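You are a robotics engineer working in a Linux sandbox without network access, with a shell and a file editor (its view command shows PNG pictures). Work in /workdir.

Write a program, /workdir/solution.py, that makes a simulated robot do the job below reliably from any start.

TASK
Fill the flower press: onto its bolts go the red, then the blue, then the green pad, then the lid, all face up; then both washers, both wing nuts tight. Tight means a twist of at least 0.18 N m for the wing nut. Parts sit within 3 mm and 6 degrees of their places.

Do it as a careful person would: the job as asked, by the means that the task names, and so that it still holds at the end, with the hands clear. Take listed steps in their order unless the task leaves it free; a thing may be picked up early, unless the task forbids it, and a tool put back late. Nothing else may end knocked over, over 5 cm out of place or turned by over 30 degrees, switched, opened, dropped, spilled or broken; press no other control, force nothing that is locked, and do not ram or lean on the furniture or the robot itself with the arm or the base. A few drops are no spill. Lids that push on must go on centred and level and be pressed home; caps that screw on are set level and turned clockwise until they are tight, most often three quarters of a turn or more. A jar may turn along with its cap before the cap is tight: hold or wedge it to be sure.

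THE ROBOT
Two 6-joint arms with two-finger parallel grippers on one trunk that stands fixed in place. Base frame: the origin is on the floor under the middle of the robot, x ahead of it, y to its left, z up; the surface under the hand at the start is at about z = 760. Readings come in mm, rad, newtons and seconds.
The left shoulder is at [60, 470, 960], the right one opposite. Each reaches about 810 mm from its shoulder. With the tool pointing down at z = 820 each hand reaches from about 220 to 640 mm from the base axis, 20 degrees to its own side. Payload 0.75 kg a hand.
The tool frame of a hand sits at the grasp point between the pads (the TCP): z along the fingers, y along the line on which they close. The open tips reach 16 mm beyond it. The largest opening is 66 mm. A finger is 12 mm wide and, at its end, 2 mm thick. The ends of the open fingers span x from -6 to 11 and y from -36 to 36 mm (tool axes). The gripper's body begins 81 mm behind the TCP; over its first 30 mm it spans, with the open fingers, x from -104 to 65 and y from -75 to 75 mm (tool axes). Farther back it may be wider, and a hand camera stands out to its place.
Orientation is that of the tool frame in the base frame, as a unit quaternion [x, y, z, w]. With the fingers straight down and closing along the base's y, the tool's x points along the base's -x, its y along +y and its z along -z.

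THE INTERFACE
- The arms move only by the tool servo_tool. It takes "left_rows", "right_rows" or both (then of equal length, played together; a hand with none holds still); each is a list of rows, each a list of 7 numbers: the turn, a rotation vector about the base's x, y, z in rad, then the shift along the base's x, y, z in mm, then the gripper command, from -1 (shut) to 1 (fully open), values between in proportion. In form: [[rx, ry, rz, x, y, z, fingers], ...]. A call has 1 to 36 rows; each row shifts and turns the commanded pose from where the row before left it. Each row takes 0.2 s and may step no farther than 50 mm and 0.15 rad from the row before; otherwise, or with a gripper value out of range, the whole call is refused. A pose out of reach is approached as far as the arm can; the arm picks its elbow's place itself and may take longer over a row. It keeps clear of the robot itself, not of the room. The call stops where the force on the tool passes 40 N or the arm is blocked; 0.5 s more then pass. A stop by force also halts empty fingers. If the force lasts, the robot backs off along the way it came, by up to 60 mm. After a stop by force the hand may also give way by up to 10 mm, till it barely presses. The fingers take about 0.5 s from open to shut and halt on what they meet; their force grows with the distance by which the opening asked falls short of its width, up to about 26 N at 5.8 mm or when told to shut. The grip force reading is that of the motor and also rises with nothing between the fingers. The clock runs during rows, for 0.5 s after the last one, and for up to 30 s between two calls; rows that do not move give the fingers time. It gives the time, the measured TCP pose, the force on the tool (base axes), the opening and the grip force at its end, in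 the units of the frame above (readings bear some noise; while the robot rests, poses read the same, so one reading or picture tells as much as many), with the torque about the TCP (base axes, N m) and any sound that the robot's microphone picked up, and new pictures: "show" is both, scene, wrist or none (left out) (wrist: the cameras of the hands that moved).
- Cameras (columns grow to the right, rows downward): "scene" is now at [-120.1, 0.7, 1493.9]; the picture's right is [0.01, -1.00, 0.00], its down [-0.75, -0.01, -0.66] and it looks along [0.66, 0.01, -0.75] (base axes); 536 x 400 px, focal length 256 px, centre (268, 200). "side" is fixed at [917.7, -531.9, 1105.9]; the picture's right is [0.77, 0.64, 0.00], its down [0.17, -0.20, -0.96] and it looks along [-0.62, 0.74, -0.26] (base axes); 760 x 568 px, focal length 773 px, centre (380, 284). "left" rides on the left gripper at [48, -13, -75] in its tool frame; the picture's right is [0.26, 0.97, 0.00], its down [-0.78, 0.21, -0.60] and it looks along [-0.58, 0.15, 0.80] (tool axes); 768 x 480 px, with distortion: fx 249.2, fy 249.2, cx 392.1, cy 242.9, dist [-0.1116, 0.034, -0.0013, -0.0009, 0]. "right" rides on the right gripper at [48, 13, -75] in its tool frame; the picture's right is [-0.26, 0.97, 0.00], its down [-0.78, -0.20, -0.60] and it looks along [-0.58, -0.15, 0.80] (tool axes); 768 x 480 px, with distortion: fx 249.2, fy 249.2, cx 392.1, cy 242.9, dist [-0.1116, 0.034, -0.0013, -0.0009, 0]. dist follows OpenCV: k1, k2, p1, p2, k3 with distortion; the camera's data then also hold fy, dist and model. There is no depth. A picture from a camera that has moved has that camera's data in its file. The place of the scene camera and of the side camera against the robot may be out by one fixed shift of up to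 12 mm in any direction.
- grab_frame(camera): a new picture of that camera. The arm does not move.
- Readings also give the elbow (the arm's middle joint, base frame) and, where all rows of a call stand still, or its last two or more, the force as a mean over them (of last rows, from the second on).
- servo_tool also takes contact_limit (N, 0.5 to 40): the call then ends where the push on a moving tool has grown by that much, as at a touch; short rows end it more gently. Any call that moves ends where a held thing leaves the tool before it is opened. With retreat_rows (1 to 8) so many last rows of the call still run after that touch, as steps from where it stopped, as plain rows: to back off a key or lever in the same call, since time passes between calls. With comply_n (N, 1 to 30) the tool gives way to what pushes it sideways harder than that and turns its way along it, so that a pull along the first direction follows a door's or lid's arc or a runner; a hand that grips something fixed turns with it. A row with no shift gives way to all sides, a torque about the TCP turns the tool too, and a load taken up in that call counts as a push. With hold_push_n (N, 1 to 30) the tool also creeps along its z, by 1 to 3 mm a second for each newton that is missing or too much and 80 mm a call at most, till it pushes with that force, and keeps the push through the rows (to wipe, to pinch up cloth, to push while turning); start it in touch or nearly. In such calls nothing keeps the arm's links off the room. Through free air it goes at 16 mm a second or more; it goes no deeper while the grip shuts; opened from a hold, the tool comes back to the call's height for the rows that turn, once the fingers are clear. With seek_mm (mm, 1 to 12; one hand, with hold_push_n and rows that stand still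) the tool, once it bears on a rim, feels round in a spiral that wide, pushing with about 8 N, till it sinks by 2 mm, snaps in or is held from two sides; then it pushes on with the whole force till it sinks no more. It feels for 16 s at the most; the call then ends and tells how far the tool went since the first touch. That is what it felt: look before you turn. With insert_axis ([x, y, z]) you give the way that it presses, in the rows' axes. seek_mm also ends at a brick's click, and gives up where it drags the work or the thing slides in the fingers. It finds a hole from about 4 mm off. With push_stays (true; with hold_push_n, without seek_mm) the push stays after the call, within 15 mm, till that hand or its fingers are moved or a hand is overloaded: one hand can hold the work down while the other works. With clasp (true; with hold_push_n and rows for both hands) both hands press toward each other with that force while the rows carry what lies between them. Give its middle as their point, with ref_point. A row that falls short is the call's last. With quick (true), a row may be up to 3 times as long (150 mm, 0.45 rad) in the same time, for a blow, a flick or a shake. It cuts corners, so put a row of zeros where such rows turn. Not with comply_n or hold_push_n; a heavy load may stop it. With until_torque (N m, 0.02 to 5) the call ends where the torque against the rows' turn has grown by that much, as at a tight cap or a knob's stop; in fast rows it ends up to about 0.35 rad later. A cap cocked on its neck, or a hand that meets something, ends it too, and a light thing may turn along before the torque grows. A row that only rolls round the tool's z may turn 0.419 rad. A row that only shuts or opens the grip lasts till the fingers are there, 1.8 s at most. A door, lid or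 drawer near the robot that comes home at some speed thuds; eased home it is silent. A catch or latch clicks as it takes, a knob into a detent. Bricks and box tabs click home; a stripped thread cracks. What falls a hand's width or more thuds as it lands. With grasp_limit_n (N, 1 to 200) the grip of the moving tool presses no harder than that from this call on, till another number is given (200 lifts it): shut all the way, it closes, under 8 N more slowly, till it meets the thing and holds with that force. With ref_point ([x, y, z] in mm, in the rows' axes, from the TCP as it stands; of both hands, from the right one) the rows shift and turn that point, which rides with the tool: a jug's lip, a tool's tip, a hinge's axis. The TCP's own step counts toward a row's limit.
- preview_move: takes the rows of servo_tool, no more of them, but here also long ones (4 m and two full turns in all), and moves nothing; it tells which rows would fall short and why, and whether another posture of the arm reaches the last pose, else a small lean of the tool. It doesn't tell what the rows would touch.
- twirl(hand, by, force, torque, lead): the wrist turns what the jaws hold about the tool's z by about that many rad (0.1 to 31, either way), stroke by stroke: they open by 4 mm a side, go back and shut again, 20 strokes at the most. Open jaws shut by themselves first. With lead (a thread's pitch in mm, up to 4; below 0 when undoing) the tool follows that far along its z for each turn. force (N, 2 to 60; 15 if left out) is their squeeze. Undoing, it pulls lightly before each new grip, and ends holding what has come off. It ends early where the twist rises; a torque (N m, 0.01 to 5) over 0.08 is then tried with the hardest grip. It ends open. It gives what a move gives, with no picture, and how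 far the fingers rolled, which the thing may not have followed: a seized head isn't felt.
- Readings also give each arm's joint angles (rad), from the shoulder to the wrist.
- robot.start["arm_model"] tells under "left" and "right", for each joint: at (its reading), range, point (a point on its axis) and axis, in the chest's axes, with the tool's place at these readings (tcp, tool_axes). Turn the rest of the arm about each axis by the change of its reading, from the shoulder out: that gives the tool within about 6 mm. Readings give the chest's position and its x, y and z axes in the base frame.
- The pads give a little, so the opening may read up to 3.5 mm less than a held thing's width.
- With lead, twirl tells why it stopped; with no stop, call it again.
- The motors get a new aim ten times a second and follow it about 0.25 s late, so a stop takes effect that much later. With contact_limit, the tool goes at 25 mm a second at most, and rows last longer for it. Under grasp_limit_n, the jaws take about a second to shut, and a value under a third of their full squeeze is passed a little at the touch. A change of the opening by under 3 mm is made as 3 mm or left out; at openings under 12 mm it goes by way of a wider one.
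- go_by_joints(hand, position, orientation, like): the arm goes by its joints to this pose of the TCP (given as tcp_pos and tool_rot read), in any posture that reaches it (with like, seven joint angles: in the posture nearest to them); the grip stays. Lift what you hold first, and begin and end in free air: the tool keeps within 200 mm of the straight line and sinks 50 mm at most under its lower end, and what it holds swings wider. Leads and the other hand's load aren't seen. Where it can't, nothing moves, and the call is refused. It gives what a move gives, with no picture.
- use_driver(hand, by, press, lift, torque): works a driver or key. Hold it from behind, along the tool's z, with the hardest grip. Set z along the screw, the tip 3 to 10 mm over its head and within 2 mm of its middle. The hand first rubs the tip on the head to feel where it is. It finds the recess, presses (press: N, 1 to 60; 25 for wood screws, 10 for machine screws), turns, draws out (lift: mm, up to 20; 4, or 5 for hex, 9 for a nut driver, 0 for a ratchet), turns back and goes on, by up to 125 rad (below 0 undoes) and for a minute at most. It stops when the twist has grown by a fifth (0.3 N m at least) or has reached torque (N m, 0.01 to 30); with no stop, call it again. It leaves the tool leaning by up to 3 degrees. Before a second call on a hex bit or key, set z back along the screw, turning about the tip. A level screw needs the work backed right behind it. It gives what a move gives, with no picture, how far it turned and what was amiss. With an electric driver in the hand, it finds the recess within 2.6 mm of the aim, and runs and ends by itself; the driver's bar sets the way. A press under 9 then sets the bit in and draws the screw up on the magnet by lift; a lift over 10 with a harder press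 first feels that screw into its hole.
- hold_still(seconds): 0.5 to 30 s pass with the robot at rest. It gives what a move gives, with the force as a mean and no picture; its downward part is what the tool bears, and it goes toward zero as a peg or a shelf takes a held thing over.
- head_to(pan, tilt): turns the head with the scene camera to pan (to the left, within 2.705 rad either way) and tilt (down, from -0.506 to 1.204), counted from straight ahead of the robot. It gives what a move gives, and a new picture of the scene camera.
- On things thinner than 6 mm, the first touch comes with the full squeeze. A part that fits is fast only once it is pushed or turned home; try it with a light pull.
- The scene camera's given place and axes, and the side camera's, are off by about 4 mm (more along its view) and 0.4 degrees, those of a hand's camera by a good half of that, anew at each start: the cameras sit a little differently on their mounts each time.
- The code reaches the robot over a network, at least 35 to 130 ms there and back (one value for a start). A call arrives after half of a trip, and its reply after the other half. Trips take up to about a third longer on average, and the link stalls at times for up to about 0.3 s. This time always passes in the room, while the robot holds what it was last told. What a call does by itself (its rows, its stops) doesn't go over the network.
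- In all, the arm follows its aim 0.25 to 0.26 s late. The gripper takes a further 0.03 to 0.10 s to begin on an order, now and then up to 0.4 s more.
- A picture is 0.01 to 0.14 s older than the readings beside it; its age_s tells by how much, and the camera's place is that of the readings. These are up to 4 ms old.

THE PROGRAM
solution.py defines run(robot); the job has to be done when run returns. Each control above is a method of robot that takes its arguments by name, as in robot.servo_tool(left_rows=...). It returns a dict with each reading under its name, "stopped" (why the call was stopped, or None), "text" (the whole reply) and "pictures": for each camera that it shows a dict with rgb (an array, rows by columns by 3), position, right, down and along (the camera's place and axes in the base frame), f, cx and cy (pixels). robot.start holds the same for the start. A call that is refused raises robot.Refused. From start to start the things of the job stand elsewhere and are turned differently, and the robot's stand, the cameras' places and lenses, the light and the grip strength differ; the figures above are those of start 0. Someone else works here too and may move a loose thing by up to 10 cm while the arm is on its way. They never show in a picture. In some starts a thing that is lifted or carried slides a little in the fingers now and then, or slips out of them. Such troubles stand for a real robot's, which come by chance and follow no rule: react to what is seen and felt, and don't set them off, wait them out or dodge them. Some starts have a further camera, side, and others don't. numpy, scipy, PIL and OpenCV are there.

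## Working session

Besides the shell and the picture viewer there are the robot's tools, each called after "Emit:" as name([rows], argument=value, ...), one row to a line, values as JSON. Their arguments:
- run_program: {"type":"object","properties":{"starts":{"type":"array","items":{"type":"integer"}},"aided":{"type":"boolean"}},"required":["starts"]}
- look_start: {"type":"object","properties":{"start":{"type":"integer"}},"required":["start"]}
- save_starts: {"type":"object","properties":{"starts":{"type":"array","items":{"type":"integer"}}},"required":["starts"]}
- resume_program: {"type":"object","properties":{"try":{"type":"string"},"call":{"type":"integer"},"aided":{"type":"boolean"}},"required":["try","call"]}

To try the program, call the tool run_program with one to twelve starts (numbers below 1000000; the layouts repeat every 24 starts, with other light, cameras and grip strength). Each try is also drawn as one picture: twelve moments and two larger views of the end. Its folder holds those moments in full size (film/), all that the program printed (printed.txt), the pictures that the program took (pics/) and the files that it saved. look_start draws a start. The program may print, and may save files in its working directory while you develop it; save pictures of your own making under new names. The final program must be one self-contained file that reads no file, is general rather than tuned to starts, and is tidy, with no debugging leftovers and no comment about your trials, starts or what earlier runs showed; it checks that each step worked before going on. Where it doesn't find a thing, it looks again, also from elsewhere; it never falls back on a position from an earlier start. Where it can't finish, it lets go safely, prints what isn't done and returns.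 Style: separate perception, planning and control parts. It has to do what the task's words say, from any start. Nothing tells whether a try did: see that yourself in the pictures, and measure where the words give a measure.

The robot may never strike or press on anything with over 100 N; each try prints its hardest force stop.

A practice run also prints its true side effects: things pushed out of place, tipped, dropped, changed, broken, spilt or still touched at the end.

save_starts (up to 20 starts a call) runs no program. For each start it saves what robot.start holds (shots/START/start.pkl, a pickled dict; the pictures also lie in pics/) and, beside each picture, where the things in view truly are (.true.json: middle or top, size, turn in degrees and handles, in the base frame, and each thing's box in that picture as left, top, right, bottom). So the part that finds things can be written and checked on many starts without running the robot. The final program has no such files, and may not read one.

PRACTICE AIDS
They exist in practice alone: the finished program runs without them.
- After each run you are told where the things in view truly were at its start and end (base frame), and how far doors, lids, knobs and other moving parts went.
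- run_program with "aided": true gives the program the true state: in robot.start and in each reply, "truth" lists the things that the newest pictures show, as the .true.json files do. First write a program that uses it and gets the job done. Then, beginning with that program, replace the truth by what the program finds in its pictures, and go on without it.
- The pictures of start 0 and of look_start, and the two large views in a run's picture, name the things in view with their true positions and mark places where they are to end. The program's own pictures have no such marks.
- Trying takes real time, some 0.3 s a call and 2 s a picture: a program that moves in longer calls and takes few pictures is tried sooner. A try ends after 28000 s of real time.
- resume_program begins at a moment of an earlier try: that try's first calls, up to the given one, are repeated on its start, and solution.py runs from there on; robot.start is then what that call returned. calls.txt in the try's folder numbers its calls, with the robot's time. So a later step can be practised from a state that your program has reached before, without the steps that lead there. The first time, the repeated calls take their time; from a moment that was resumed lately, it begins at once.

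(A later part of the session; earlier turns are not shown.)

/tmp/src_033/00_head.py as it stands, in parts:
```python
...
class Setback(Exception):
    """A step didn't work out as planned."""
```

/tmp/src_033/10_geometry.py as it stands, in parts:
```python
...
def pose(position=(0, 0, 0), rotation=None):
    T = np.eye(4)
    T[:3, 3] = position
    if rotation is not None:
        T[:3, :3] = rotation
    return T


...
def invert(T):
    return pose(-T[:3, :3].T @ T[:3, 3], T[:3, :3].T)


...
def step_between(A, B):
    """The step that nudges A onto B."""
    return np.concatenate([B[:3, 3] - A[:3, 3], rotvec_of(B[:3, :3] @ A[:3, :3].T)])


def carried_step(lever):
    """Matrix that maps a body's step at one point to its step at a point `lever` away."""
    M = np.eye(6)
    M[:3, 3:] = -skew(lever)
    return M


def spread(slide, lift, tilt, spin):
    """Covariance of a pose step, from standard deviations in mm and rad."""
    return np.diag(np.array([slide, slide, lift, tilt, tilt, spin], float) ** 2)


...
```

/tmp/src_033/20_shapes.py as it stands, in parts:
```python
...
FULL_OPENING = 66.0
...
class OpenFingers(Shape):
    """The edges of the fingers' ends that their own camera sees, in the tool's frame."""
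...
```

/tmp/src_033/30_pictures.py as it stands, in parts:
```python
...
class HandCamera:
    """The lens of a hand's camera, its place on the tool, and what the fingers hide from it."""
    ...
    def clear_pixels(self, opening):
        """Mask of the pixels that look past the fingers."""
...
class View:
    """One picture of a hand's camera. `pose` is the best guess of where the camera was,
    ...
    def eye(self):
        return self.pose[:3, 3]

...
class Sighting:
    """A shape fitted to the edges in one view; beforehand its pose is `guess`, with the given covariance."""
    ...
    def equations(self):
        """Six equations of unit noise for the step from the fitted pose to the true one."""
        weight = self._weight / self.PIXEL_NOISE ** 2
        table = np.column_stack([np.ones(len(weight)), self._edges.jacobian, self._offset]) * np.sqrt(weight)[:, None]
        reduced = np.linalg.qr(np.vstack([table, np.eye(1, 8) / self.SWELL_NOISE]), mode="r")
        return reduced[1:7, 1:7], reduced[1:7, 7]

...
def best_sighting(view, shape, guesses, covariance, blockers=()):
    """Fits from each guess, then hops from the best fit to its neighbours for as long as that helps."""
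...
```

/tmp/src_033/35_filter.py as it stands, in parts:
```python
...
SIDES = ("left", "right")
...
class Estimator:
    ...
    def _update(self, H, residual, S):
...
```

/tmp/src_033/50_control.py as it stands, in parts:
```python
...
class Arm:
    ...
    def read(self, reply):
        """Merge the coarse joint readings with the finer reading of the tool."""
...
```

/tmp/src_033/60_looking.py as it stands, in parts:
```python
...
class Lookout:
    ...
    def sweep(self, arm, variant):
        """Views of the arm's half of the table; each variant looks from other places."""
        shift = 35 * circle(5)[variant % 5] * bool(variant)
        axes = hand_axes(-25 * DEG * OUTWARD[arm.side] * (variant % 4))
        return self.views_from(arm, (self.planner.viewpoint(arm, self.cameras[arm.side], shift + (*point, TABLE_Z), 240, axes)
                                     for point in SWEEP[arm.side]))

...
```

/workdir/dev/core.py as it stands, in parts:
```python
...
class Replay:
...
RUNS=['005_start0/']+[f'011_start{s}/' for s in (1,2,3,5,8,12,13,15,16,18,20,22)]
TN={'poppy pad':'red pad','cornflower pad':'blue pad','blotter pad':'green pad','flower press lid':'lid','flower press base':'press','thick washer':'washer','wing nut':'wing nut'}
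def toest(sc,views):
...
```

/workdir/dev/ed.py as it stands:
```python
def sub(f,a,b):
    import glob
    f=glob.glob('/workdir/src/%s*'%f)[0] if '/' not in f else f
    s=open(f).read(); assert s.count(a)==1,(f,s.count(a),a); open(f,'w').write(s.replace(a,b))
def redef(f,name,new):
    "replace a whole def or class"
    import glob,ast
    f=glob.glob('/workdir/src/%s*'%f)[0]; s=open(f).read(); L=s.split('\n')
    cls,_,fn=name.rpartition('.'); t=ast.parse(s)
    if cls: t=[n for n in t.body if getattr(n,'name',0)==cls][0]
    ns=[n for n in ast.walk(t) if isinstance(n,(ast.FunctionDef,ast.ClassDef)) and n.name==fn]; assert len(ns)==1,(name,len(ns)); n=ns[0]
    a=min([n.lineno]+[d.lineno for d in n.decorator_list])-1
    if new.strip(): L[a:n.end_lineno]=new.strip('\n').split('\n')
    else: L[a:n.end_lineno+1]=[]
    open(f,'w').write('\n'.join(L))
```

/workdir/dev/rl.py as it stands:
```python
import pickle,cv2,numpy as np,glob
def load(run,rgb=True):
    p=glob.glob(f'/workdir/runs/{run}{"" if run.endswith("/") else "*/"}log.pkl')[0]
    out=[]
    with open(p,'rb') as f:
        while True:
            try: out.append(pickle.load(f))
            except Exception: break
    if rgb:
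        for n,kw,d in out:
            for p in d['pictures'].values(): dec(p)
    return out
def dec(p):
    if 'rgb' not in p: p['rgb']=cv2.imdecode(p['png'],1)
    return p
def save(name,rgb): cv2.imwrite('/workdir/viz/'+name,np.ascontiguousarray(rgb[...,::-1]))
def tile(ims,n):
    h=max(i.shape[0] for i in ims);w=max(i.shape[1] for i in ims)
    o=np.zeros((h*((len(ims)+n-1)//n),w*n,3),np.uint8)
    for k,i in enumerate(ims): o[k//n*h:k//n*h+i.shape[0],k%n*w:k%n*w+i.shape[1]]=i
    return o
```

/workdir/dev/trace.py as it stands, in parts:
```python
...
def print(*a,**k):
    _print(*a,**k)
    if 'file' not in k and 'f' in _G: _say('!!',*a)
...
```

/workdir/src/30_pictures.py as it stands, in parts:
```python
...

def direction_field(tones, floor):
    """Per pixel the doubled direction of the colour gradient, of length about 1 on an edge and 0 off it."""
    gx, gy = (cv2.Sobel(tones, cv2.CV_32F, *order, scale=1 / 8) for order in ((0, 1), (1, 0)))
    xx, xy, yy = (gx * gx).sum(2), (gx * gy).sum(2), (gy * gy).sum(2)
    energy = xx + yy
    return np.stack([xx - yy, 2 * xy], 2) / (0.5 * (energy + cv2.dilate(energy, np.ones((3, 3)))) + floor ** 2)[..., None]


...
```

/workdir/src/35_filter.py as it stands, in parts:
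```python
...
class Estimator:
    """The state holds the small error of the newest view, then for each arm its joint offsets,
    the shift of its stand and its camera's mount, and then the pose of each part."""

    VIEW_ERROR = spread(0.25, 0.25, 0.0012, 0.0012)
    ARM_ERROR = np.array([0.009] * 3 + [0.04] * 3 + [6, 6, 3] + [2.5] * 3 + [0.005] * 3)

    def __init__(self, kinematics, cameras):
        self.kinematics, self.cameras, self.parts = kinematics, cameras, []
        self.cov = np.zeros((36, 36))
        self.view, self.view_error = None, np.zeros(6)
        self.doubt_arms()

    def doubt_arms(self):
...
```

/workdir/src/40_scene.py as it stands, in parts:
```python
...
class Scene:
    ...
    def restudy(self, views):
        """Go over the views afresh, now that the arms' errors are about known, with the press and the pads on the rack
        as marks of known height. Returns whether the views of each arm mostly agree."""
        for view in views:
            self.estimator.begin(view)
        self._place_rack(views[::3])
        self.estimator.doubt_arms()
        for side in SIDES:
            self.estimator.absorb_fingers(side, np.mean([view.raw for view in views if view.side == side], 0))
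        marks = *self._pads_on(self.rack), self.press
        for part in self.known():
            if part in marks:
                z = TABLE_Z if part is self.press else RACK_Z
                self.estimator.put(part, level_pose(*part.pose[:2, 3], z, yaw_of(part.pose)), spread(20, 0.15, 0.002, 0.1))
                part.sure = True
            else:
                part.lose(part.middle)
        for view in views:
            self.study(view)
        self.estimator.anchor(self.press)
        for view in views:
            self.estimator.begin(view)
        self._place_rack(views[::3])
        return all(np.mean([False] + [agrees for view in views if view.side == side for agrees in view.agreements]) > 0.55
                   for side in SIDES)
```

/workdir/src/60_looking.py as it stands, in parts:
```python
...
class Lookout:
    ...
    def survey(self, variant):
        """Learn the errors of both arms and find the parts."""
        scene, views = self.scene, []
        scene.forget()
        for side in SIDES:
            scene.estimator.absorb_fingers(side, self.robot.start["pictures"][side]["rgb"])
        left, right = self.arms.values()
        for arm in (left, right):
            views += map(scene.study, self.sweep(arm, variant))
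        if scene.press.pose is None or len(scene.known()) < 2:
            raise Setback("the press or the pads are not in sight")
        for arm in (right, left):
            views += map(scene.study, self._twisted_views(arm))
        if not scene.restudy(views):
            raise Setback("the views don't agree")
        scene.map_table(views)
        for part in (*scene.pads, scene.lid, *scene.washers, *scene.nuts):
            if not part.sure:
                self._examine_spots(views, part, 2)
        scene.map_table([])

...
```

View /workdir/viz/a.png

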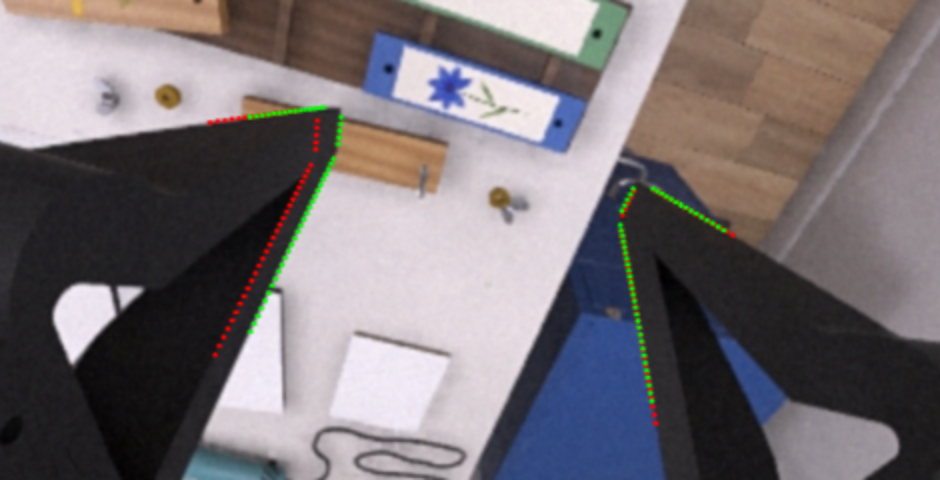

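```bash
cd /workdir; export OMP_NUM_THREADS=1 OPENBLAS_NUM_THREADS=1; ls shots | wc -l; cat > /tmp/b3.py <<'EOF'
exec(open('/workdir/dev/core.py').read())
import os
def starts():
    for f in sorted(glob.glob('/workdir/shots/*/start.pkl')): yield f.split('/')[3],pickle.load(open(f,'rb'))
    for f in sorted(glob.glob('/workdir/runs/025*/log.pkl')+glob.glob('/workdir/runs/033*/log.pkl')):
        d=pickle.load(open(f,'rb'))[2]
        for p in d['pictures'].values(): dec(p)
        yield f.split('/')[3],d
A=[]
for n,st in starts():
  for side in SIDES:
    cam=HandCamera(st,side); v=View(st['pictures'][side]['rgb'],cam,None,None); v.pose=cam.mount; R=cam.mount[:3,:3]
    old=best_sighting(v,OpenFingers(),[pose((x,y,0)) for x in (-3,0,3) for y in (-3,0,3)],spread(3,3,.006,.006))
    t=time.time()
    ss=[Sighting(v,OpenFingers(),T,T,spread(3,3,.006,.006)) for T in [pose(R@s) for s in itertools.product(np.arange(-6,7,2),np.arange(-6,7,2),np.arange(-12,13,4))]]
    new=max(ss,key=lambda s:s.support); d=lambda a,b:np.linalg.norm(a.pose[:3,3]-b.pose[:3,3])
    rival=max([s.support for s in ss if d(s,new)>2]); hits=sum(d(s,new)<.7 for s in ss)
    e=step_between(cam.mount,invert(new.pose)@cam.mount); e=np.r_[R.T@e[:3],R.T@e[3:]*57]; A.append(np.r_[e,new.support,rival,hits])
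    if d(old,new)>.5 or new.support<.84 or rival>new.support-.08: print(n,side,'%.2f %.2f rival %.2f hits %d diff %.1f'%(old.support,new.support,rival,hits,d(old,new)),e,'%.1fs'%(time.time()-t),flush=True)
A=np.array(A); print(len(A),A.mean(0),A.std(0),A.min(0),A.max(0),sep='\n')
EOF
timeout 570 python3 /tmp/b3.py
```

```text
32
0 left 0.75 0.74 rival 0.69 hits 5 diff 0.0 [-0.44 -2.37  2.07  0.14 -0.36  0.05] 1.8s
10 left 0.72 0.72 rival 0.67 hits 3 diff 0.1 [ 2.71 -0.5   1.75 -0.06  0.   -0.03] 1.8s
11 left 0.83 0.84 rival 0.69 hits 5 diff 0.0 [-0.88  0.06  0.67  0.03  0.23 -0.15] 1.8s
14 left 0.77 0.76 rival 0.65 hits 3 diff 0.0 [ 2.2  -0.46  5.84 -0.12 -0.2  -0.15] 1.8s
16 left 0.82 0.83 rival 0.73 hits 6 diff 0.0 [ 0.35  3.45 -4.33 -0.07 -0.1   0.1 ] 1.9s
17 left 0.77 0.78 rival 0.63 hits 3 diff 0.0 [-0.68 -3.38  0.33 -0.45 -0.1  -0.26] 1.8s
2 left 0.68 0.76 rival 0.69 hits 1 diff 12.6 [-8.11 -4.3   8.21  0.1   1.72 -1.05] 1.9s
21 left 0.78 0.78 rival 0.65 hits 5 diff 0.0 [ 2.68 -0.83  2.48  0.04 -0.12 -0.02] 1.9s
21 right 0.79 0.90 rival 0.81 hits 4 diff 7.8 [ 1.18 -0.72 -1.32  0.21  0.11  0.3 ] 1.9s
22 left 0.81 0.82 rival 0.70 hits 6 diff 0.0 [ 1.52 -1.02 -2.38 -0.03  0.17 -0.04] 1.9s
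23 left 0.79 0.79 rival 0.70 hits 8 diff 0.0 [ 2.16  0.67 -4.99  0.13  0.13 -0.24] 1.9s
24 left 0.67 0.67 rival 0.64 hits 3 diff 0.0 [ 1.89 -1.29 -6.7  -0.18  0.08  0.1 ] 1.8s
26 right 0.78 0.89 rival 0.83 hits 7 diff 8.0 [-1.4   1.99 -5.6  -0.01 -0.03 -0.02] 1.9s
28 left 0.85 0.84 rival 0.77 hits 4 diff 0.1 [ 1.21  0.29 -4.43 -0.03 -0.03 -0.24] 1.9s
29 left 0.70 0.68 rival 0.59 hits 2 diff 0.4 [ 1.21 -0.89  1.26 -0.03 -0.06  0.13] 1.8s
30 left 0.81 0.81 rival 0.69 hits 5 diff 0.0 [ 0.88 -0.43 -1.02 -0.19 -0.02 -0.11] 1.8s
6 left 0.85 0.85 rival 0.77 hits 6 diff 0.0 [ 2.55 -0.44 -4.47  0.02  0.39 -0.12] 2.2s
7 left 0.83 0.83 rival 0.71 hits 6 diff 0.0 [-2.61 -0.54 -0.01 -0.06  0.21 -0.13] 2.2s
8 left 0.67 0.67 rival 0.62 hits 3 diff 0.0 [ 1.43 -1.06  2.28 -0.03  0.11 -0.14] 2.0s
9 left 0.81 0.81 rival 0.72 hits 4 diff 0.0 [-1.85  0.5   1.91 -0.23 -0.13  0.07] 2.1s
025_start26 right 0.78 0.89 rival 0.83 hits 7 diff 8.0 [-1.4   1.99 -5.6  -0.01 -0.03 -0.02] 2.1s
025_start32 left 0.80 0.80 rival 0.61 hits 4 diff 0.1 [-0.74  0.56  3.15 -0.06  0.07 -0.14] 2.1s
025_start36 left 0.82 0.82 rival 0.63 hits 6 diff 0.0 [ 0.42 -1.01  0.76  0.1   0.2  -0.07] 1.9s
025_start37 left 0.67 0.67 rival 0.62 hits 2 diff 0.0 [ 0.22  0.82  2.58 -0.06 -0.12  0.03] 1.8s
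025_start39 left 0.80 0.80 rival 0.74 hits 6 diff 0.0 [-1.26 -0.73 -0.35  0.02  0.1   0.16] 2.0s
025_start40 left 0.88 0.88 rival 0.81 hits 6 diff 0.0 [-1.7  -0.28 -3.21 -0.06  0.16  0.16] 2.2s
025_start42 left 0.70 0.70 rival 0.64 hits 4 diff 0.0 [-2.26 -1.72 -3.61 -0.35 -0.24 -0.43] 2.0s
025_start42 right 0.86 0.86 rival 0.80 hits 5 diff 0.0 [0.04 1.53 2.72 0.01 0.02 0.01] 2.1s
033_start29 left 0.70 0.68 rival 0.59 hits 2 diff 0.4 [ 1.21 -0.89  1.26 -0.03 -0.06  0.13] 2.0s
033_start30 left 0.82 0.81 rival 0.69 hits 5 diff 0.0 [ 0.89 -0.46 -1.01 -0.2  -0.03 -0.11] 2.0s
033_start33 left 0.80 0.80 rival 0.72 hits 3 diff 0.0 [-0.12 -1.48 -0.38 -0.19 -0.07  0.1 ] 2.2s
033_start45 left 0.81 0.81 rival 0.56 hits 4 diff 0.0 [ 0.18 -0.6   5.75  0.07  0.16 -0.04] 2.1s
033_start46 left 0.82 0.82 rival 0.69 hits 4 diff 0.0 [-2.77 -2.2  -0.36 -0.12 -0.16  0.06] 2.1s
033_start49 left 0.70 0.83 rival 0.74 hits 6 diff 8.3 [-1.67  0.13 -8.88 -0.02  0.37 -0.14] 2.0s
033_start51 left 0.83 0.83 rival 0.67 hits 4 diff 0.1 [ 1.02 -0.76 -0.68 -0.27  0.14 -0.26] 2.2s
108
[ 0.3  -0.41 -0.   -0.01  0.02 -0.    0.87  0.72  4.79]
[1.6  1.69 3.06 0.15 0.23 0.18 0.07 0.06 1.24]
[-8.11 -5.62 -8.88 -0.45 -0.36 -1.05  0.67  0.56  1.  ]
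[2.92 4.01 8.65 0.41 1.72 0.61 0.95 0.83 8.  ]
```

```bash
cd /workdir; for s in 29 45 56; do echo == $s; grep -B6 -A22 "held thing left" runs/033_start$s/trace.txt | grep -v "held_pose" | cut -c1-150; done
```

```text
== 29
 153   338 == put the green pad on cpu 63
 153   338 pick left green pad (332.7 178.3 772.9 y88.9 t0.0) stacking_grips c0.4 lean 25/25 goal (521.0 57.7 791.9 y-85.0 t0.1)
 157   348  _follow -> green pad Slab 0.89 n159 d[-0.1   0.44 -0.09 -0.2  -0.12 -0.08]
 160   351  _follow -> green pad Slab 0.83 n167 d[-0.    0.99 -0.35 -0.17  0.03 -0.06]
 162   355  _lower_around -> miss [ 0.62 -0.33  0.52 -0.25 -0.02  0.16]
 163   357  shut_on -> True 49.0
 165   368 !! Setback in 'put the green pad on': stopped in row 9 (left hand): the held thing left the tool; the commanded pose is now the measured on
 167   372 inspect green pad [557.37 114.89 767.  ]
 168   373  reset_aim -> left False
 178   391 _accept -> green pad True 0.71 (519.0 58.6 779.6 y95.2 t1.0)
 178   391 pick left green pad (519.0 58.6 779.6 y95.2 t1.0) stacking_grips c0.5 lean 25/25 goal (521.0 57.6 791.9 y95.0 t0.1)
 183   405  _follow -> green pad Slab 0.90 n33 d[ 0.67  0.07  0.02 -0.    0.02 -0.11]
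 186   409  _follow -> green pad Slab 0.93 n35 d[ 0.01  0.   -0.01  0.    0.    0.05]
 198   428 !! Setback in 'put the green pad on': the left hand is held up
 200   433 inspect green pad [519.43  58.65 788.72]
 209   448 _accept -> green pad False 0.55 (520.3 59.2 779.7 y95.2 t0.7)
 209   448 _accept -> green pad False 0.00 (567.6 111.0 762.0 y96.0 t0.0)
 209   448 _accept -> green pad False 0.62 (515.9 60.6 769.9 y95.8 t8.1)
 209   448 inspect green pad [547. 183. 775.]
 218   479 _accept -> green pad False 0.55 (552.6 116.0 764.9 y96.3 t42.8)
 255   554 _accept -> green pad False 0.00 (554.7 115.7 762.0 y96.0 t0.0)
 255   554 _accept -> green pad False 0.52 (518.0 57.3 784.0 y98.7 t4.0)
 255   554 inspect green pad [547. 180. 775.]
 265   590 _accept -> green pad False 0.54 (552.6 113.3 765.5 y95.6 t41.7)
 265   590 inspect green pad [565.  45. 775.]
 274   615 _accept -> green pad False 0.00 (562.4 117.0 762.0 y99.0 t0.0)
 311   689 _accept -> green pad False 0.69 (550.8 115.8 778.4 y95.4 t46.2)
 311   689 _accept -> green pad False 0.50 (517.5 47.2 784.6 y94.2 t2.5)
 311   689 inspect green pad [557.24 116.4  784.65]
== 45
 114   232  _lower_around -> miss [ 0.32 -0.01  0.35  0.44 -0.02 -0.19]
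 115   234  shut_on -> True 49.0
 120   247 _follow -> press Press 0.81 n81 d[-0.64  1.24  0.25  0.01 -0.5  -0.05]
 120   247 _follow -> press Bolt 0.85 n30 d[-0.64  0.57  0.13 -0.05 -0.04  0.25]
 120   247 _follow -> press Bolt 0.77 n29 d[-0.38  0.11 -0.   -0.01 -0.02 -0.2 ]
 121   251 !! Setback in 'put the blue pad on': stopped in row 9 (left hand): the held thing left the tool; the commanded pose is now the measured one
 123   256 inspect blue pad [440.67 117.84 790.  ]
 124   257  reset_aim -> left False
 134   273 _accept -> blue pad False 0.39 (483.9 100.7 772.0 y67.2 t11.6)
 134   273 _accept -> blue pad False 0.39 (477.0 107.9 787.4 y78.8 t23.2)
 134   273 inspect blue pad [502. 195. 775.]
 143   306 _accept -> blue pad False 0.00 (424.9 218.1 762.0 y93.0 t0.0)
 180   375 _accept -> blue pad False 0.00 (653.3 477.0 762.0 y90.0 t0.0)
 180   375 _accept -> blue pad False 0.00 (551.3 219.4 762.0 y168.0 t0.0)
 180   375 inspect blue pad [697. 477. 775.]
 190   405 _accept -> blue pad False 0.00 (730.4 469.3 762.0 y0.0 t0.0)
 190   405 inspect blue pad [505. 222. 775.]
 199   431 _accept -> blue pad False 0.00 (433.0 206.6 762.0 y114.0 t0.0)
 236   498 _accept -> blue pad False 0.00 (718.9 395.1 762.0 y0.0 t0.0)
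 236   498 _accept -> blue pad False 0.36 (485.8 87.6 770.8 y66.7 t17.7)
 236   498 inspect blue pad [706. 426. 775.]
 246   534 _accept -> blue pad False 0.00 (734.3 456.9 762.0 y0.0 t0.0)
 246   534 inspect blue pad [508. 150. 775.]
 255   559 _accept -> blue pad False 0.00 (451.4 88.3 762.0 y81.0 t0.0)
 255   559 !! Setback in 'put the blue pad on': the blue pad is not in sight
 255   559 inspect blue pad [508. 150. 775.]
 264   581 _accept -> blue pad False 0.43 (450.0 85.1 761.8 y80.1 t5.8)
 264   581 _accept -> blue pad False 0.00 (448.9 152.1 762.0 y72.0 t0.0)
== 56
 103   215 == put the blue pad on cpu 31
 103   215 pick left blue pad (421.9 158.2 773.1 y88.6 t0.0) stacking_grips c0.3 lean 20/20 goal (501.5 53.3 782.9 y87.9 t0.1)
 107   222  _follow -> blue pad Slab 0.92 n167 d[-0.1  -0.81  0.26  0.16 -0.07 -0.06]
 110   224  _follow -> blue pad Slab 0.90 n176 d[ 0.01  0.2   0.22 -0.05  0.08 -0.02]
 113   229  _lower_around -> miss [ 0.14  0.06 -0.42 -1.01  0.09 -0.06]
 114   231  shut_on -> True 48.7
 115   234 !! Setback in 'put the blue pad on': stopped in row 11 (left hand): the held thing left the tool; the commanded pose is now the measured on
 117   238 inspect blue pad [442.91  91.62 773.  ]
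 118   239  reset_aim -> left False
 128   256 _accept -> blue pad True 0.83 (443.3 93.2 772.8 y88.6 t4.1)
 128   256 pick left blue pad (443.3 93.2 772.8 y88.6 t4.1) stacking_grips c3.2 lean 11/15 goal (501.5 53.3 782.9 y87.9 t0.1)
 133   270  _follow -> blue pad Slab 0.91 n212 d[ 0.25 -0.21 -0.14 -0.08  0.23  0.02]
 136   273  _follow -> blue pad Slab 0.88 n212 d[-0.2  -0.04  0.12 -0.02 -0.05 -0.02]
 143   284  _lower_around -> miss [ 0.39  0.12  0.32 -0.04  0.48 -0.02]
 144   286  shut_on -> True 48.7
 148   293 _follow -> press Press 0.64 n90 d[ 0.54  0.65  0.3   0.01 -1.25 -0.05]
 148   293 _follow -> press Bolt 0.84 n36 d[-0.68  0.11  0.14 -0.02 -0.08  0.25]
 148   293 _follow -> press Bolt 0.83 n17 d[-1.89  0.18 -0.03 -0.02 -0.08 -1.03]
 151   300 _follow -> press Press 0.78 n111 d[ 0.71 -1.11 -0.59 -0.31 -0.42 -0.52]
 151   300 _follow -> press Bolt 0.81 n41 d[-0.04  0.01 -0.1  -0.1   0.06  0.01]
 151   300 _follow -> press Bolt 0.81 n28 d[-0.34 -0.17  0.13 -0.02  0.   -0.15]
 155   311 _touch_down -> landing [0.04 0.15] miss [ 1.32 -1.7   7.62 -0.8  -0.12 -0.08] F[ 4.  -3.8 -0.3]
 157   312 depth_on -> 6.8
 158   316 let_go (499.9 53.8 784.4 y87.9 t0.7)
 162   322 _follow -> blue pad Slab 0.89 n199 d[ 0.29  0.07 -0.84 -0.65  0.23  0.04]
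 162   322 == put the green pad on cpu 38
```

```bash
cd /workdir; cat dev/sh.py; cat > /tmp/b4.py <<'EOF'
import sys; sys.path.insert(0,'/workdir/dev')
from rl import *
ims=[]
for run,a,b in (('033_start29/',165,179),('033_start45/',121,135)):
    L=load(run,False)
    for i in range(a,b):
        n,k,d=L[i]
        for c,p in d['pictures'].items():
            im=dec(p)['rgb'][0:330,130:640].copy(); cv2.putText(im,str(i),(3,16),0,.5,(255,0,0),1); ims.append(im)
            tr=[t for t in d.get('truth',[]) if t['name'] in ('blotter pad' if '29' in run else 'cornflower pad',)]
    print(tr)
save('a.png',tile(ims,3))
EOF
python3 /tmp/b4.py
```

```text
import sys; sys.path.insert(0,'/workdir/dev')
from rl import *
L=load(sys.argv[1],False); ims=[]
for a in sys.argv[2:]:
    i,*c=a.split(','); im=dec(list(L[int(i)][2]['pictures'].values())[-1])['rgb']
    if c:
        x,y,w=map(int,c); h=w*480//768; im=cv2.resize(cv2.getRectSubPix(im,(w,h),(x+.5,y+.5)),(768,480),interpolation=cv2.INTER_CUBIC)
    im=im[:480].copy(); cv2.putText(im,i,(5,25),0,0.9,(255,255,0),2); ims.append(im)
save('a.png',tile(ims,2))
[{'name': 'blotter pad', 'centre': [554.0, 113.0, 784.0], 'size': [180.0, 50.0, 9.0], 'yaw': 99.0, 'tilt': 59, 'foot_top_z': [760.0, 807.0]}]
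[{'name': 'cornflower pad', 'centre': [454.0, 111.0, 821.0], 'size': [180.0, 50.0, 9.0], 'yaw': 79.0, 'tilt': 22, 'foot_top_z': [783.0, 860.0]}]
```

View /workdir/viz/a.png

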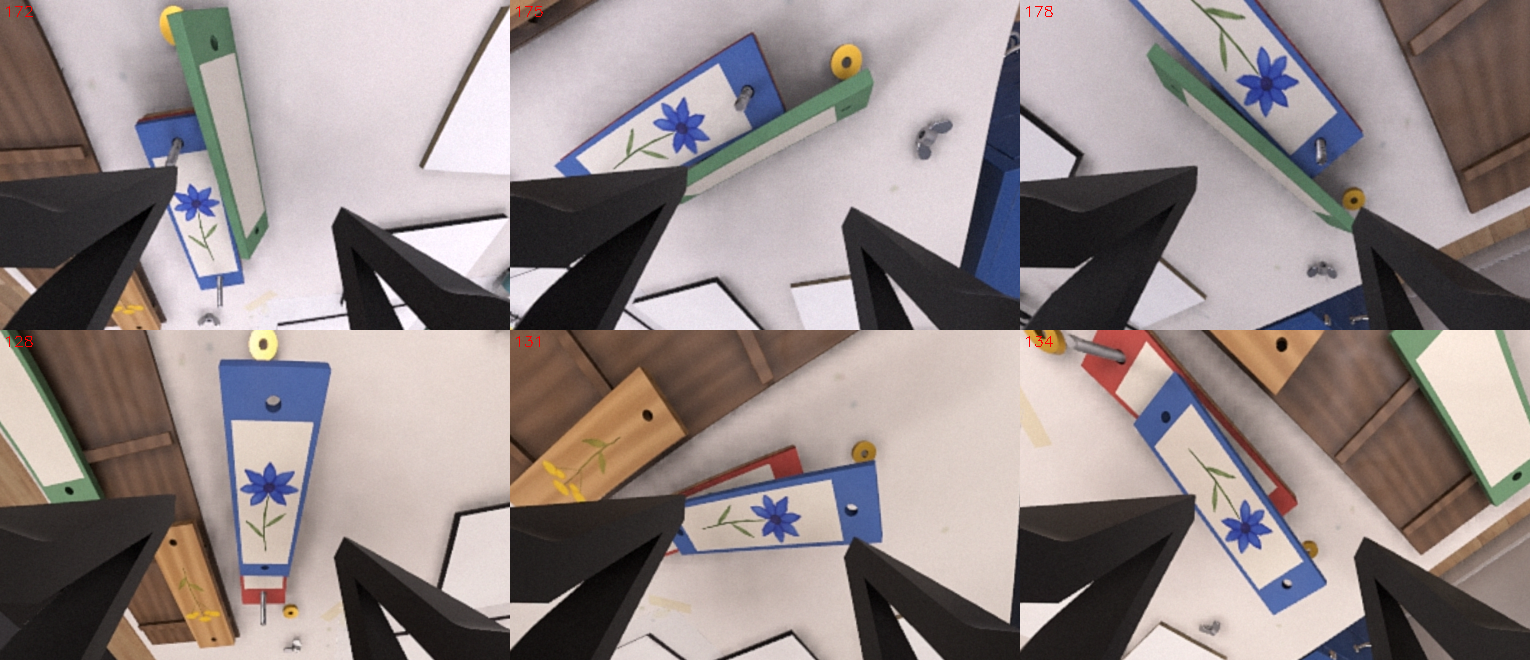

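```bash
cd /workdir; cat > /tmp/b5.py <<'EOF'
import sys; sys.path.insert(0,'/workdir/dev')
from rl import *
L=load('033_start49/',False)
for i in range(333,341):
    n,k,d=L[i]; print(i,n,d['left_tcp_pos'],d['left_force'],[(t['name'][:6],t['centre'],t['yaw'],t.get('tilt'),t.get('foot_top_z')) for t in d.get('truth',[]) if t['name'] in('cornflower pad','flower press base')])
EOF
python3 /tmp/b5.py; grep -h "held_pose" runs/033_start49/trace.txt | awk '$1>325 && $1<340'; grep -h -B3 "let_go" runs/033_start{30,31,33,46,50,51,56,63,68}/trace.txt | grep -A1 depth_on | awk '/depth_on/{a=$1} /let_go/{print $1-a}' | sort | uniq -c; grep -B14 -A3 "press is no longer" runs/033_start68/trace.txt | cut -c1-150;  sed -n 1,22p src/20_shapes.py; sed -n '/^class Prism/,/^class Cylinder/p' src/20_shapes.py
```

```text
333 servo_tool [461.0, 91.3, 847.1] [-0.5, 0.0, -0.5] [('flower', [459.0, 103.0, 794.0], -90.0, 0, [760.0, 829.0]), ('cornfl', [462.0, 102.0, 838.0], -91.0, 1, [833.0, 844.0])]
334 servo_tool [458.5, 93.4, 836.1] [0.7, -0.3, -0.2] [('flower', [459.0, 104.0, 794.0], -90.0, 0, [760.0, 829.0]), ('cornfl', [459.0, 104.0, 828.0], -91.0, 5, [816.0, 839.0])]
335 hold_still [458.5, 93.3, 836.1] [0.6, -1.2, -0.1] [('flower', [459.0, 104.0, 794.0], -90.0, 0, [760.0, 829.0]), ('cornfl', [459.0, 104.0, 828.0], -91.0, 4, [816.0, 839.0])]
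 327   694 held_pose -> None
 330   699 held_pose -> None
 336   711 held_pose -> None
     39 1
     13 2
      2 3
 556  1170 shut_on -> True 11.9
 564  1179 _turn -> False wrist -134 tq 0.04 twist 0.11 open 11.9 z 822.7 hub 820.9
 569  1188 _follow -> wing nut Nut 0.64 n71 d[-0.4   0.31  0.11  0.31  0.09  0.29]
 570  1190 shut_on -> True 11.9
 578  1200 _turn -> False wrist -134 tq 0.26 twist 0.15 open 11.2 z 821.4 hub 820.5
 583  1209 _follow -> wing nut Nut 0.44 n63 d[-0.57  0.88 -0.05 -0.1  -0.34 -8.46]
 586  1216 shut_on -> True 11.9
 588  1218 _turn -> True wrist -16 tq 0.36 twist 0.36 open 11.6 z 820.1 hub 820.0
 597  1232 _follow -> press Press 0.62 n71 d[ 0.71  0.89 -1.54  0.59 -0.29 -0.1 ]
 597  1232 == tighten the left wing nut cpu 140
 597  1232 pick right press (431.8 14.8 759.9 y88.2 t0.1) press c1.9 lean -30/-30 goal (442.7 75.2 759.6 y90.4 t0.0)
 602  1246  _follow -> press Press 0.66 n67 d[-0.71 -1.4  -1.13  0.1   0.07  0.28]
 605  1249  _follow -> press Press None
 608  1252  _follow -> press Press None
 608  1252 !! Setback in 'tighten the left wing nut': the press is no longer where it was
 610  1257 inspect press [431.36  14.26 812.91]
 619  1273 _accept -> press True 0.74 (436.7 13.5 760.1 y88.7 t0.5)
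 619  1273 pick right press (436.7 13.5 760.1 y88.7 t0.5) press c1.9 lean -20/-20 goal (442.7 35.2 759.6 y90.4 t0.0)

# ======================================================================================
# Perception 1: the shapes of the parts (origin in the middle of the underside, z up)
# ======================================================================================

TABLE_Z = 760.0
BOARD_Z, RACK_Z = 766.0, 773.0      # the drying board's floor and the top of its battens
SLAB_LENGTH, SLAB_WIDTH = 180.0, 50.0
PAD_HEIGHT, LID_HEIGHT, BASE_HEIGHT = 9.0, 12.0, 14.0
PAPER_LENGTH, PAPER_WIDTH = 132.2, 42.1
BOLT_X, BOLT_RADIUS, BOLT_TOP = 74.0, 3.0, 68.6
HOLE_RADIUS = 4.0
WASHER_RADIUS, WASHER_HEIGHT, WASHER_BORE = 10.0, 7.0, 3.35
HUB_RADIUS, HUB_HEIGHT, HUB_BORE = 6.5, 9.1, 3.35
WING = np.array([(5.0, 1.0), (10.7, 3.1), (17.0, 12.4), (15.2, 17.0), (13.0, 18.0), (8.4, 15.9), (5.0, 8.0)])
WING_TIP = 2
WING_THICKNESS = 3.2

# What an edge is expected to look like from its inner to its outer side.
ANY, DARK_INSIDE, BRIGHT_INSIDE = 0, 1, -1


class Prism:
    """A convex polygon drawn out along `depth`."""

    def __init__(self, corners, depth):
        self.corners, self.depth = corners, depth
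        sides = unit(np.cross(np.roll(corners, -1, 0) - corners, depth))
        sides *= np.sign(sides[0] @ (corners[0] - corners.mean(0)))
        self.normals = np.vstack([-unit(depth), unit(depth), sides])
        self.offsets = (self.normals * np.vstack([corners[0], corners[0] + depth, corners])).sum(1)
        self.hull = np.vstack([corners, corners + depth])

    @classmethod
    def board(cls, length, width, low, high, x=0.0, y=0.0):
        corners = np.array([[1, 1, 0], [-1, 1, 0], [-1, -1, 0], [1, -1, 0]]) * [length, width, 0] / 2
        return cls(corners + [x, y, low], UP * (high - low))

    def hides(self, eye, points):
        """For each point: does the sight line from the eye pass through this solid before it gets there?"""
        slope = (points - eye) @ self.normals.T
        slope[np.abs(slope) < 1e-9] = 1e-9
        at = (self.offsets - 0.05 - self.normals @ eye) / slope
        return np.where(slope < 0, at, 0).max(1) < np.where(slope > 0, at, 1).min(1)

    def gap(self, points):
        """At most the distance of each point from this solid; negative inside."""
        return (points @ self.normals.T - self.offsets).max(1)


class Cylinder:Traceback (most recent call last):
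  File "/tmp/b5.py", line 5, in <module>
    n,k,d=L[i]; print(i,n,d['left_tcp_pos'],d['left_force'],[(t['name'][:6],t['centre'],t['yaw'],t.get('tilt'),t.get('foot_top_z')) for t in d.get('truth',[]) if t['name'] in('cornflower pad','flower press base')])
                          ~^^^^^^^^^^^^^^^^
KeyError: 'left_tcp_pos'
```

```bash
cd /workdir; for s in 29 30 31 33 45 46 50 51 56 63 68; do awk -v s=$s '/==/{st=$4 $6 $7} /held_pose/{n[st]++; if($NF=="None") m[st]++; if($NF=="True") t[st]++} /depth_on/{d[st]=d[st]" "$NF} /==/{o[++k]=st} END{printf "%s:",s; for(i=1;i<=k;i++) if(n[o[i]]) printf " |%s%s%s",d[o[i]],m[o[i]]?" NONE"m[o[i]]:"",t[o[i]]?" SLID"t[o[i]]:""; print ""}' runs/033_start$s/trace.txt; done; grep -h "_turn -> True" runs/033_*/trace.txt | cut -c12-100; grep -h "held_pose.*True" runs/033_*/trace.txt runs/025_start{36,37,39}/trace.txt | cut -c1-90 | head -20
```

```text
29: | 2.5 5.8 | 7.4
30: | 6.2 | 7.9 | 7.0 | 7.4 | 0.1 8.0 | 5.7 | -1.1 1.6 | 2.2
31: | 6.6 | 8.7 | 6.2 | 7.5 | 8.7 | 8.7 | -0.9 2.0 | 2.7 SLID1
33: | 7.2 | -0.8 -1.3 -0.8 8.1 | 8.2 | 5.8 | 8.6 | 8.1 | 1.4 | 3.6
45: | 6.7 | SLID1
46: | 8.7 | 8.6 | 6.3 | 6.4 | 7.9 | 2.1 0.2 8.3 | 3.0 | 1.2
50: | 9.1 | 4.8 | 7.6 | 7.6 | 6.8 | 10.9 | 1.2 | 2.4
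51: | 8.9 | 7.8 | 5.3 | -0.2 7.4 | -0.4 8.5 | -1.6 6.4 | 2.1 | 2.8
56: | 12.6 | 6.8 | 7.1 | 6.6 | -1.1 -0.9 6.5 | 9.5 | -0.3 -1.3 -1.0 2.4 | 2.8
63: | 6.9 | 9.8 | 5.2 | 7.2 | 9.7 | 8.0 | -0.1 2.9 | 2.5
68: | 7.3 | 8.8 | 6.5 | 7.6 | 9.5 | 8.1 | 1.5 | 0.5 3.0
_turn -> True wrist -16 tq 0.34 twist 0.27 open 11.5 z 819.0 hub 820.1
_turn -> True wrist -28 tq 0.38 twist 0.19 open 11.5 z 821.0 hub 820.0
_turn -> True wrist -39 tq 0.43 twist 0.31 open 11.7 z 820.4 hub 820.0
_turn -> True wrist 123 tq 0.41 twist 0.51 open 11.7 z 822.2 hub 820.0
_turn -> True wrist -117 tq 0.53 twist 0.44 open 12.8 z 820.5 hub 820.3
_turn -> True wrist -22 tq 0.38 twist 0.36 open 11.7 z 820.0 hub 820.0
_turn -> True wrist -38 tq 0.42 twist 0.36 open 11.8 z 819.9 hub 819.9
_turn -> True wrist 100 tq 0.42 twist 0.32 open 11.8 z 820.5 hub 820.1
_turn -> True wrist -61 tq 0.44 twist 0.29 open 11.7 z 820.1 hub 820.0
_turn -> True wrist -28 tq 0.34 twist 0.38 open 11.7 z 819.8 hub 820.0
_turn -> True wrist -23 tq 0.36 twist 0.39 open 11.7 z 818.9 hub 820.0
_turn -> True wrist -43 tq 0.43 twist 0.29 open 11.7 z 820.2 hub 819.9
_turn -> True wrist -49 tq 0.41 twist 0.41 open 11.5 z 820.7 hub 820.0
_turn -> True wrist -43 tq 0.43 twist 0.24 open 11.8 z 819.9 hub 820.0
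_turn -> True wrist -38 tq 0.39 twist 0.40 open 11.9 z 819.3 hub 819.9
_turn -> True wrist -27 tq 0.39 twist 0.37 open 11.9 z 820.2 hub 820.0
_turn -> True wrist -16 tq 0.36 twist 0.36 open 11.6 z 820.1 hub 820.0
_turn -> True wrist -41 tq 0.42 twist 0.37 open 11.6 z 820.6 hub 819.9
 615  1202 held_pose -> [-0.72  0.03  0.69 -0.23 -1.07 10.59] True
 120   247 held_pose -> [ 0.61  0.07  6.59  0.23  0.3  -0.3 ] True
 471  1045 held_pose -> [-2.47  2.47  1.7   0.41  0.68  0.77] True
 161   344 held_pose -> [ 0.83  0.07  4.79  0.21 -0.16 -0.08] True
 405   788 held_pose -> [-3.81  0.07  3.27  1.26 26.9   3.1 ] True
  98   231 held_pose -> [ 2.79  0.04  6.9  -0.23  4.54  0.1 ] True
 169   365 held_pose -> [ 0.94  0.    4.37  0.37  0.11 -0.07] True
 125   290 held_pose -> [ 1.43  0.06  4.34 -0.08  3.12 -0.27] True
 210   449 held_pose -> [ 2.44  0.05  6.16 -0.14  2.34 -0.03] True
 995  1964 held_pose -> [ -4.66   0.56  -0.69  -1.04 -18.24   0.87] True
1003  1978 held_pose -> [ 6.84  0.17  2.96  1.84 42.88 -0.19] True
```

```bash
cd /workdir; export OMP_NUM_THREADS=1 OPENBLAS_NUM_THREADS=1; cat > /tmp/e3.py <<'EOF'
exec(open('/workdir/dev/ed.py').read())
redef('35','Estimator.absorb_fingers','''
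    def absorb_fingers(self, views):
        """Measure a camera's mount against the fully open fingers in its views."""
        camera, first = views[0].camera, 15 + 15 * SIDES.index(views[0].side)
        sighting = finger_sighting(camera, np.array([view.raw for view in views]))
        if sighting.support < 0.8:
            raise Setback("the %s fingers don't show clearly" % camera.side)
        rows, values = sighting.equations()
        H = -rows @ carried_step(-camera.mount[:3, 3]) @ np.eye(6, len(self.cov), first)
        self._update(H, values + rows @ step_between(np.eye(4), camera.mount @ sighting.in_camera),
                     H @ self.cov @ H.T + np.eye(6) + rows @ spread(0.15, 0.3, 0.002, 0.002) @ rows.T)
        for view in views:
            view.clear = camera.clear_pixels(FULL_OPENING)
''')
sub('30','''def direction_field(tones''','''def finger_sighting(camera, pictures):
    """The open fingers, which are what stays dark in all the pictures: first their silhouette, then their exact edges."""
    shape, play = OpenFingers(), spread(3, 3, 0.006, 0.006)
    brightest = pictures.max(0)
    silhouette, mean = (View(rgb, camera, None, None) for rgb in (np.maximum(brightest, brightest.max() / 2), pictures.mean(0)))
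    silhouette.pose = mean.pose = camera.mount
    shifts = itertools.product(range(-6, 7, 2), range(-6, 7, 2), range(-12, 13, 4))
    rough = best_sighting(silhouette, shape, [pose(camera.mount[:3, :3] @ shift) for shift in shifts], play)
    return Sighting(mean, shape, rough.pose, pose(rough.pose[:3, 3]), play)


def direction_field(tones''')
sub('40','absorb_fingers(side, np.mean([view.raw for view in views if view.side == side], 0))','absorb_fingers([view for view in views if view.side == side])')
sub('60','''        for side in SIDES:
            scene.estimator.absorb_fingers(side, self.robot.start["pictures"][side]["rgb"])
''','')
sub('60','''            views += map(scene.study, self.sweep(arm, variant))
''','''            swept = list(self.sweep(arm, variant))
            scene.estimator.absorb_fingers(swept)
            views += map(scene.study, swept)
''')
sub('35','[6, 6, 3] + [2.5] * 3','[6, 6, 3] + [3] * 3')
EOF
python3 /tmp/e3.py; cat > /tmp/b6.py <<'EOF'
exec(open('/workdir/dev/core.py').read())
for run in sys.argv[1:]:
    R=Replay(run.split('/')[1]+'/'); o=run[5:]
    for side in SIDES:
        ps=np.array([dec(R.L[i][2]['pictures'][side])['rgb'] for i in R.idx[:22] if side in R.L[i][2]['pictures']])
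        a=finger_sighting(R.cams[side],ps[:6]); b=finger_sighting(R.cams[side],ps)
        o+='  %.2f %.2f d%.1f %s'%(a.support,b.support,np.linalg.norm((a.pose-b.pose)[:3,3]),b.pose[:3,3].round(1))
    print(o,flush=True)
EOF
python3 /tmp/b6.py runs/025_* > /tmp/o1 & python3 /tmp/b6.py runs/033_* > /tmp/o2; wait; cat /tmp/o1 /tmp/o2
```

```text
025_start25  0.95 0.96 d0.0 [ 0.6 -0.4 -1.7]  0.95 0.95 d0.0 [ 2.  -2.4 -2.5]
025_start26  0.95 0.95 d0.0 [-1.1 -1.3 -3.7]  0.93 0.93 d0.0 [-2.   1.   5.6]
025_start27  0.94 0.94 d0.0 [-3.1 -1.5 -0.6]  0.94 0.94 d0.0 [1.9 0.8 2.6]
025_start32  0.94 0.96 d0.0 [ 2.5  0.  -2.1]  0.94 0.94 d0.1 [-0.9 -2.7 -1.7]
025_start36  0.95 0.95 d0.0 [-0.7 -0.6 -1.3]  0.92 0.92 d0.0 [-1.  -0.8  4.7]
025_start37  0.93 0.94 d0.0 [ 2.2 -0.6 -1.6]  0.95 0.95 d0.0 [-2.8  0.5  3. ]
025_start39  0.96 0.96 d0.0 [-0.5  1.3 -0.2]  0.93 0.93 d0.0 [ 2.7 -0.1  3.2]
025_start40  0.95 0.95 d0.0 [-1.6  1.9  2.5]  0.95 0.94 d0.0 [1.3 0.1 0.2]
025_start42  0.94 0.96 d0.2 [-2.5  3.3  2.9]  0.95 0.95 d0.0 [ 2.7  0.7 -1.3]
025_start44  0.95 0.95 d0.0 [ 3.9 -0.8 -7.8]  0.92 0.92 d0.0 [ 0.2 -0.7  3.3]
033_start29  0.95 0.96 d0.0 [-0.2 -1.  -1.8]  0.95 0.95 d0.0 [-2.   0.7  1.9]
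033_start30  0.94 0.94 d0.0 [-0.9 -0.7  0.7]  0.96 0.96 d0.0 [ 0.  -0.2 -1.4]
033_start31  0.93 0.94 d0.1 [-2.6  1.2  3.6]  0.93 0.94 d0.0 [-0.7 -2.8 -2. ]
033_start33  0.92 0.95 d0.0 [-1.1  0.5 -0.4]  0.95 0.95 d0.0 [-2.3 -0.6 -3.3]
033_start45  0.95 0.95 d0.0 [ 2.7 -1.2 -5. ]  0.96 0.96 d0.0 [-3.  -0.8  1.4]
033_start46  0.95 0.95 d0.0 [-1.   3.4 -0.9]  0.95 0.95 d0.0 [-0.  -1.4  3.1]
033_start49  0.94 0.95 d0.0 [-4.7  2.3  7.1]  0.95 0.95 d0.0 [ 0.2 -2.9  2.2]
033_start50  0.93 0.93 d0.0 [ 1.   1.  -0.7]  0.94 0.95 d0.1 [-5.2 -3.2  3.1]
033_start51  0.94 0.95 d0.0 [-0.9 -1.1  0.3]  0.95 0.95 d0.0 [-2.2 -1.  -0.2]
033_start56  0.94 0.94 d0.0 [-2.4 -0.9  3.4]  0.96 0.96 d0.0 [-2.4 -1.1 -3.1]
033_start63  0.96 0.97 d0.0 [ 1.7 -2.2 -4.8]  0.94 0.94 d0.0 [ 0.9 -1.7  0. ]
033_start68  0.93 0.94 d0.1 [-1.1  0.1 -0.5]  0.94 0.94 d0.0 [-0.2  0.  -2.6]
```

```bash
cd /workdir; export OMP_NUM_THREADS=1 OPENBLAS_NUM_THREADS=1; grep -c "held_pose -> None" runs/025_*/trace.txt | tr '\n' ' '; sed -n '/^class Rack/,/^class OpenFingers/p;/^class Gripper/,$p' src/20_shapes.py; cat > /tmp/b7.py <<'EOF'
exec(open('/workdir/dev/core.py').read())
ims=[]
for run,i,c in (('033_start45/',131,(215,120)),):
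    L=load(run,False); im=dec(L[i][2]['pictures']['left'])['rgb']; R=Replay(run); v=View(im,R.cams['left'],None,66)
    p=cv2.getRectSubPix(v.rgb,(100,70),c)/v.white; h=cv2.cvtColor(p.astype(np.float32),cv2.COLOR_RGB2HSV)
    print(np.histogram(h[...,0],np.arange(20,110,4))[0])
    for lo,hi in ((26,36),(40,56),(56,110)): m=(h[...,0]>lo)&(h[...,0]<hi); print(lo,hi,np.percentile(h[m],[10,50,90],axis=0).T.ravel())
EOF
python3 /tmp/b7.py
```

```text
runs/025_start25/trace.txt:0 runs/025_start26/trace.txt:0 runs/025_start27/trace.txt:0 runs/025_start32/trace.txt:0 runs/025_start36/trace.txt:0 runs/025_start37/trace.txt:1 runs/025_start39/trace.txt:0 runs/025_start40/trace.txt:0 runs/025_start42/trace.txt:0 runs/025_start44/trace.txt:0 class Rack(Shape):
    """The drying board. Slabs lie on its battens at the `places`; the `bays` between them have room for small parts."""

    size = 410.0
    solids = [Prism.board(size, 136, 0, BOARD_Z - TABLE_Z)] + [
        Prism.board(8, 136, 0, RACK_Z - TABLE_Z, x) for x in (-159, -55, 55, 159)]
    places = np.array([(x, y, RACK_Z - TABLE_Z) for x in (-107, 107) for y in (-39, 39)])
    bays = np.array([(x, y, BOARD_Z - TABLE_Z) for x in (-107, 0, 107) for y in (-28, 0, 28)])

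    def outline(self, eye):
        out = Outline()
        out.prism(eye, self.solids[0], 6.0, 1.0, "side")
        return out.done()


class Stand(Shape):
    """The plate that carries the robot's arms, in the base frame."""

    solids = [Prism.board(370, 1300, 0, 840)]


FULL_OPENING = 66.0
FINGERTIP = np.array([3.0, 0.0, 15.8])      # between the tips, in the tool's frame
# Cuts through a finger: place along the tool's z, half width, inner and outer side beyond the opening.
FINGER_CUTS = np.array([(FINGERTIP[2], 4.7, 0.1, 3), (-45, 23.3, 4.8, 21), (-55, 30, 5.5, 29), (-81, 26, 7, 40)])


def finger_corners(cuts, opening, side):
    return np.array([(FINGERTIP[0] + sx * half, side * (opening / 2 + y), z)
                     for z, half, inner, outer in cuts for sx in (-1, 1) for y in (inner, outer)])


class OpenFingers(Shape):
class Gripper(Shape):
    """A hand in its tool's frame; `skin` holds points all over it."""

    size = 240.0
    BODY = [Prism.board(56, 150, -100, -71, 2), Prism.board(30, 56, -95, -64, 51),
            Prism.board(60, 60, -150, -86, -76), Prism.board(80, 64, -230, -100, -5)]
    BODY_CORNERS = np.vstack([solid.hull for solid in BODY])

    def __init__(self, opening):
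        profile = np.array([(FINGERTIP[0] + sx * FINGER_CUTS[i, 1], 0, FINGER_CUTS[i, 0])
                            for i, sx in ((0, -1), (0, 1), (2, 1), (3, 1), (3, -1), (2, -1))])
        self.solids = self.BODY + [Prism(profile + Y_AXIS * side * opening / 2, Y_AXIS * side * 12) for side in (-1, 1)]
        cuts = np.concatenate([np.linspace(a, b, n) for a, b, n in zip(FINGER_CUTS, FINGER_CUTS[1:], (17, 3, 5))])
        skin = []
        for side in (-1, 1):
            sections = finger_corners(cuts, opening, side).reshape(-1, 4, 3)
            skin += [np.linspace(sections[:, a], sections[:, b], n).reshape(-1, 3)
                     for a, b, n in ((0, 2, 7), (1, 3, 7), (0, 1, 3), (2, 3, 3))]
        self.skin = np.vstack(skin + [shell(solid) for solid in self.BODY])


@functools.lru_cache(maxsize=None)
def gripper(opening):
    return Gripper(opening)


class Sweep(Shape):
    """The room that a hand takes while it turns a nut on the press, about the bolt's foot."""

    solids = [Cylinder(UP * low, radius, 300) for low, radius in ((60, 48), (110, 82), (145, 116))]
[ 367  387 2731 2385  365  206  221  107    0    0    0    0    0    0    0    0    0    0    0    0    0    0]
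26 36 [30.44 31.86 33.46  0.43  0.46  0.49  0.78  0.82  0.88]
40 56 [40.97 45.13 48.96  0.51  0.56  0.73  0.66  0.76  1.  ]Traceback (most recent call last):
  File "/tmp/b7.py", line 7, in <module>
    for lo,hi in ((26,36),(40,56),(56,110)): m=(h[...,0]>lo)&(h[...,0]<hi); print(lo,hi,np.percentile(h[m],[10,50,90],axis=0).T.ravel())
                                                                                        ~~~~~~~~~~~~~^^^^^^^^^^^^^^^^^^^^^^^^
    return _quantile_unchecked(
        a, q, axis, out, overwrite_input, method, keepdims, weights)
    return _ureduce(a,
                    func=_quantile_ureduce_func,
    ...<5 lines>...
                    overwrite_input=overwrite_input,
                    method=method)
    r = func(a, **kwargs)
    result = _quantile(arr,
                       quantiles=q,
    ...<2 lines>...
                       out=out,
                       weights=wgt)
    slices_having_nans = np.isnan(arr[-1, ...])
                                  ~~~^^^^^^^^^
IndexError: index -1 is out of bounds for axis 0 with size 0
```

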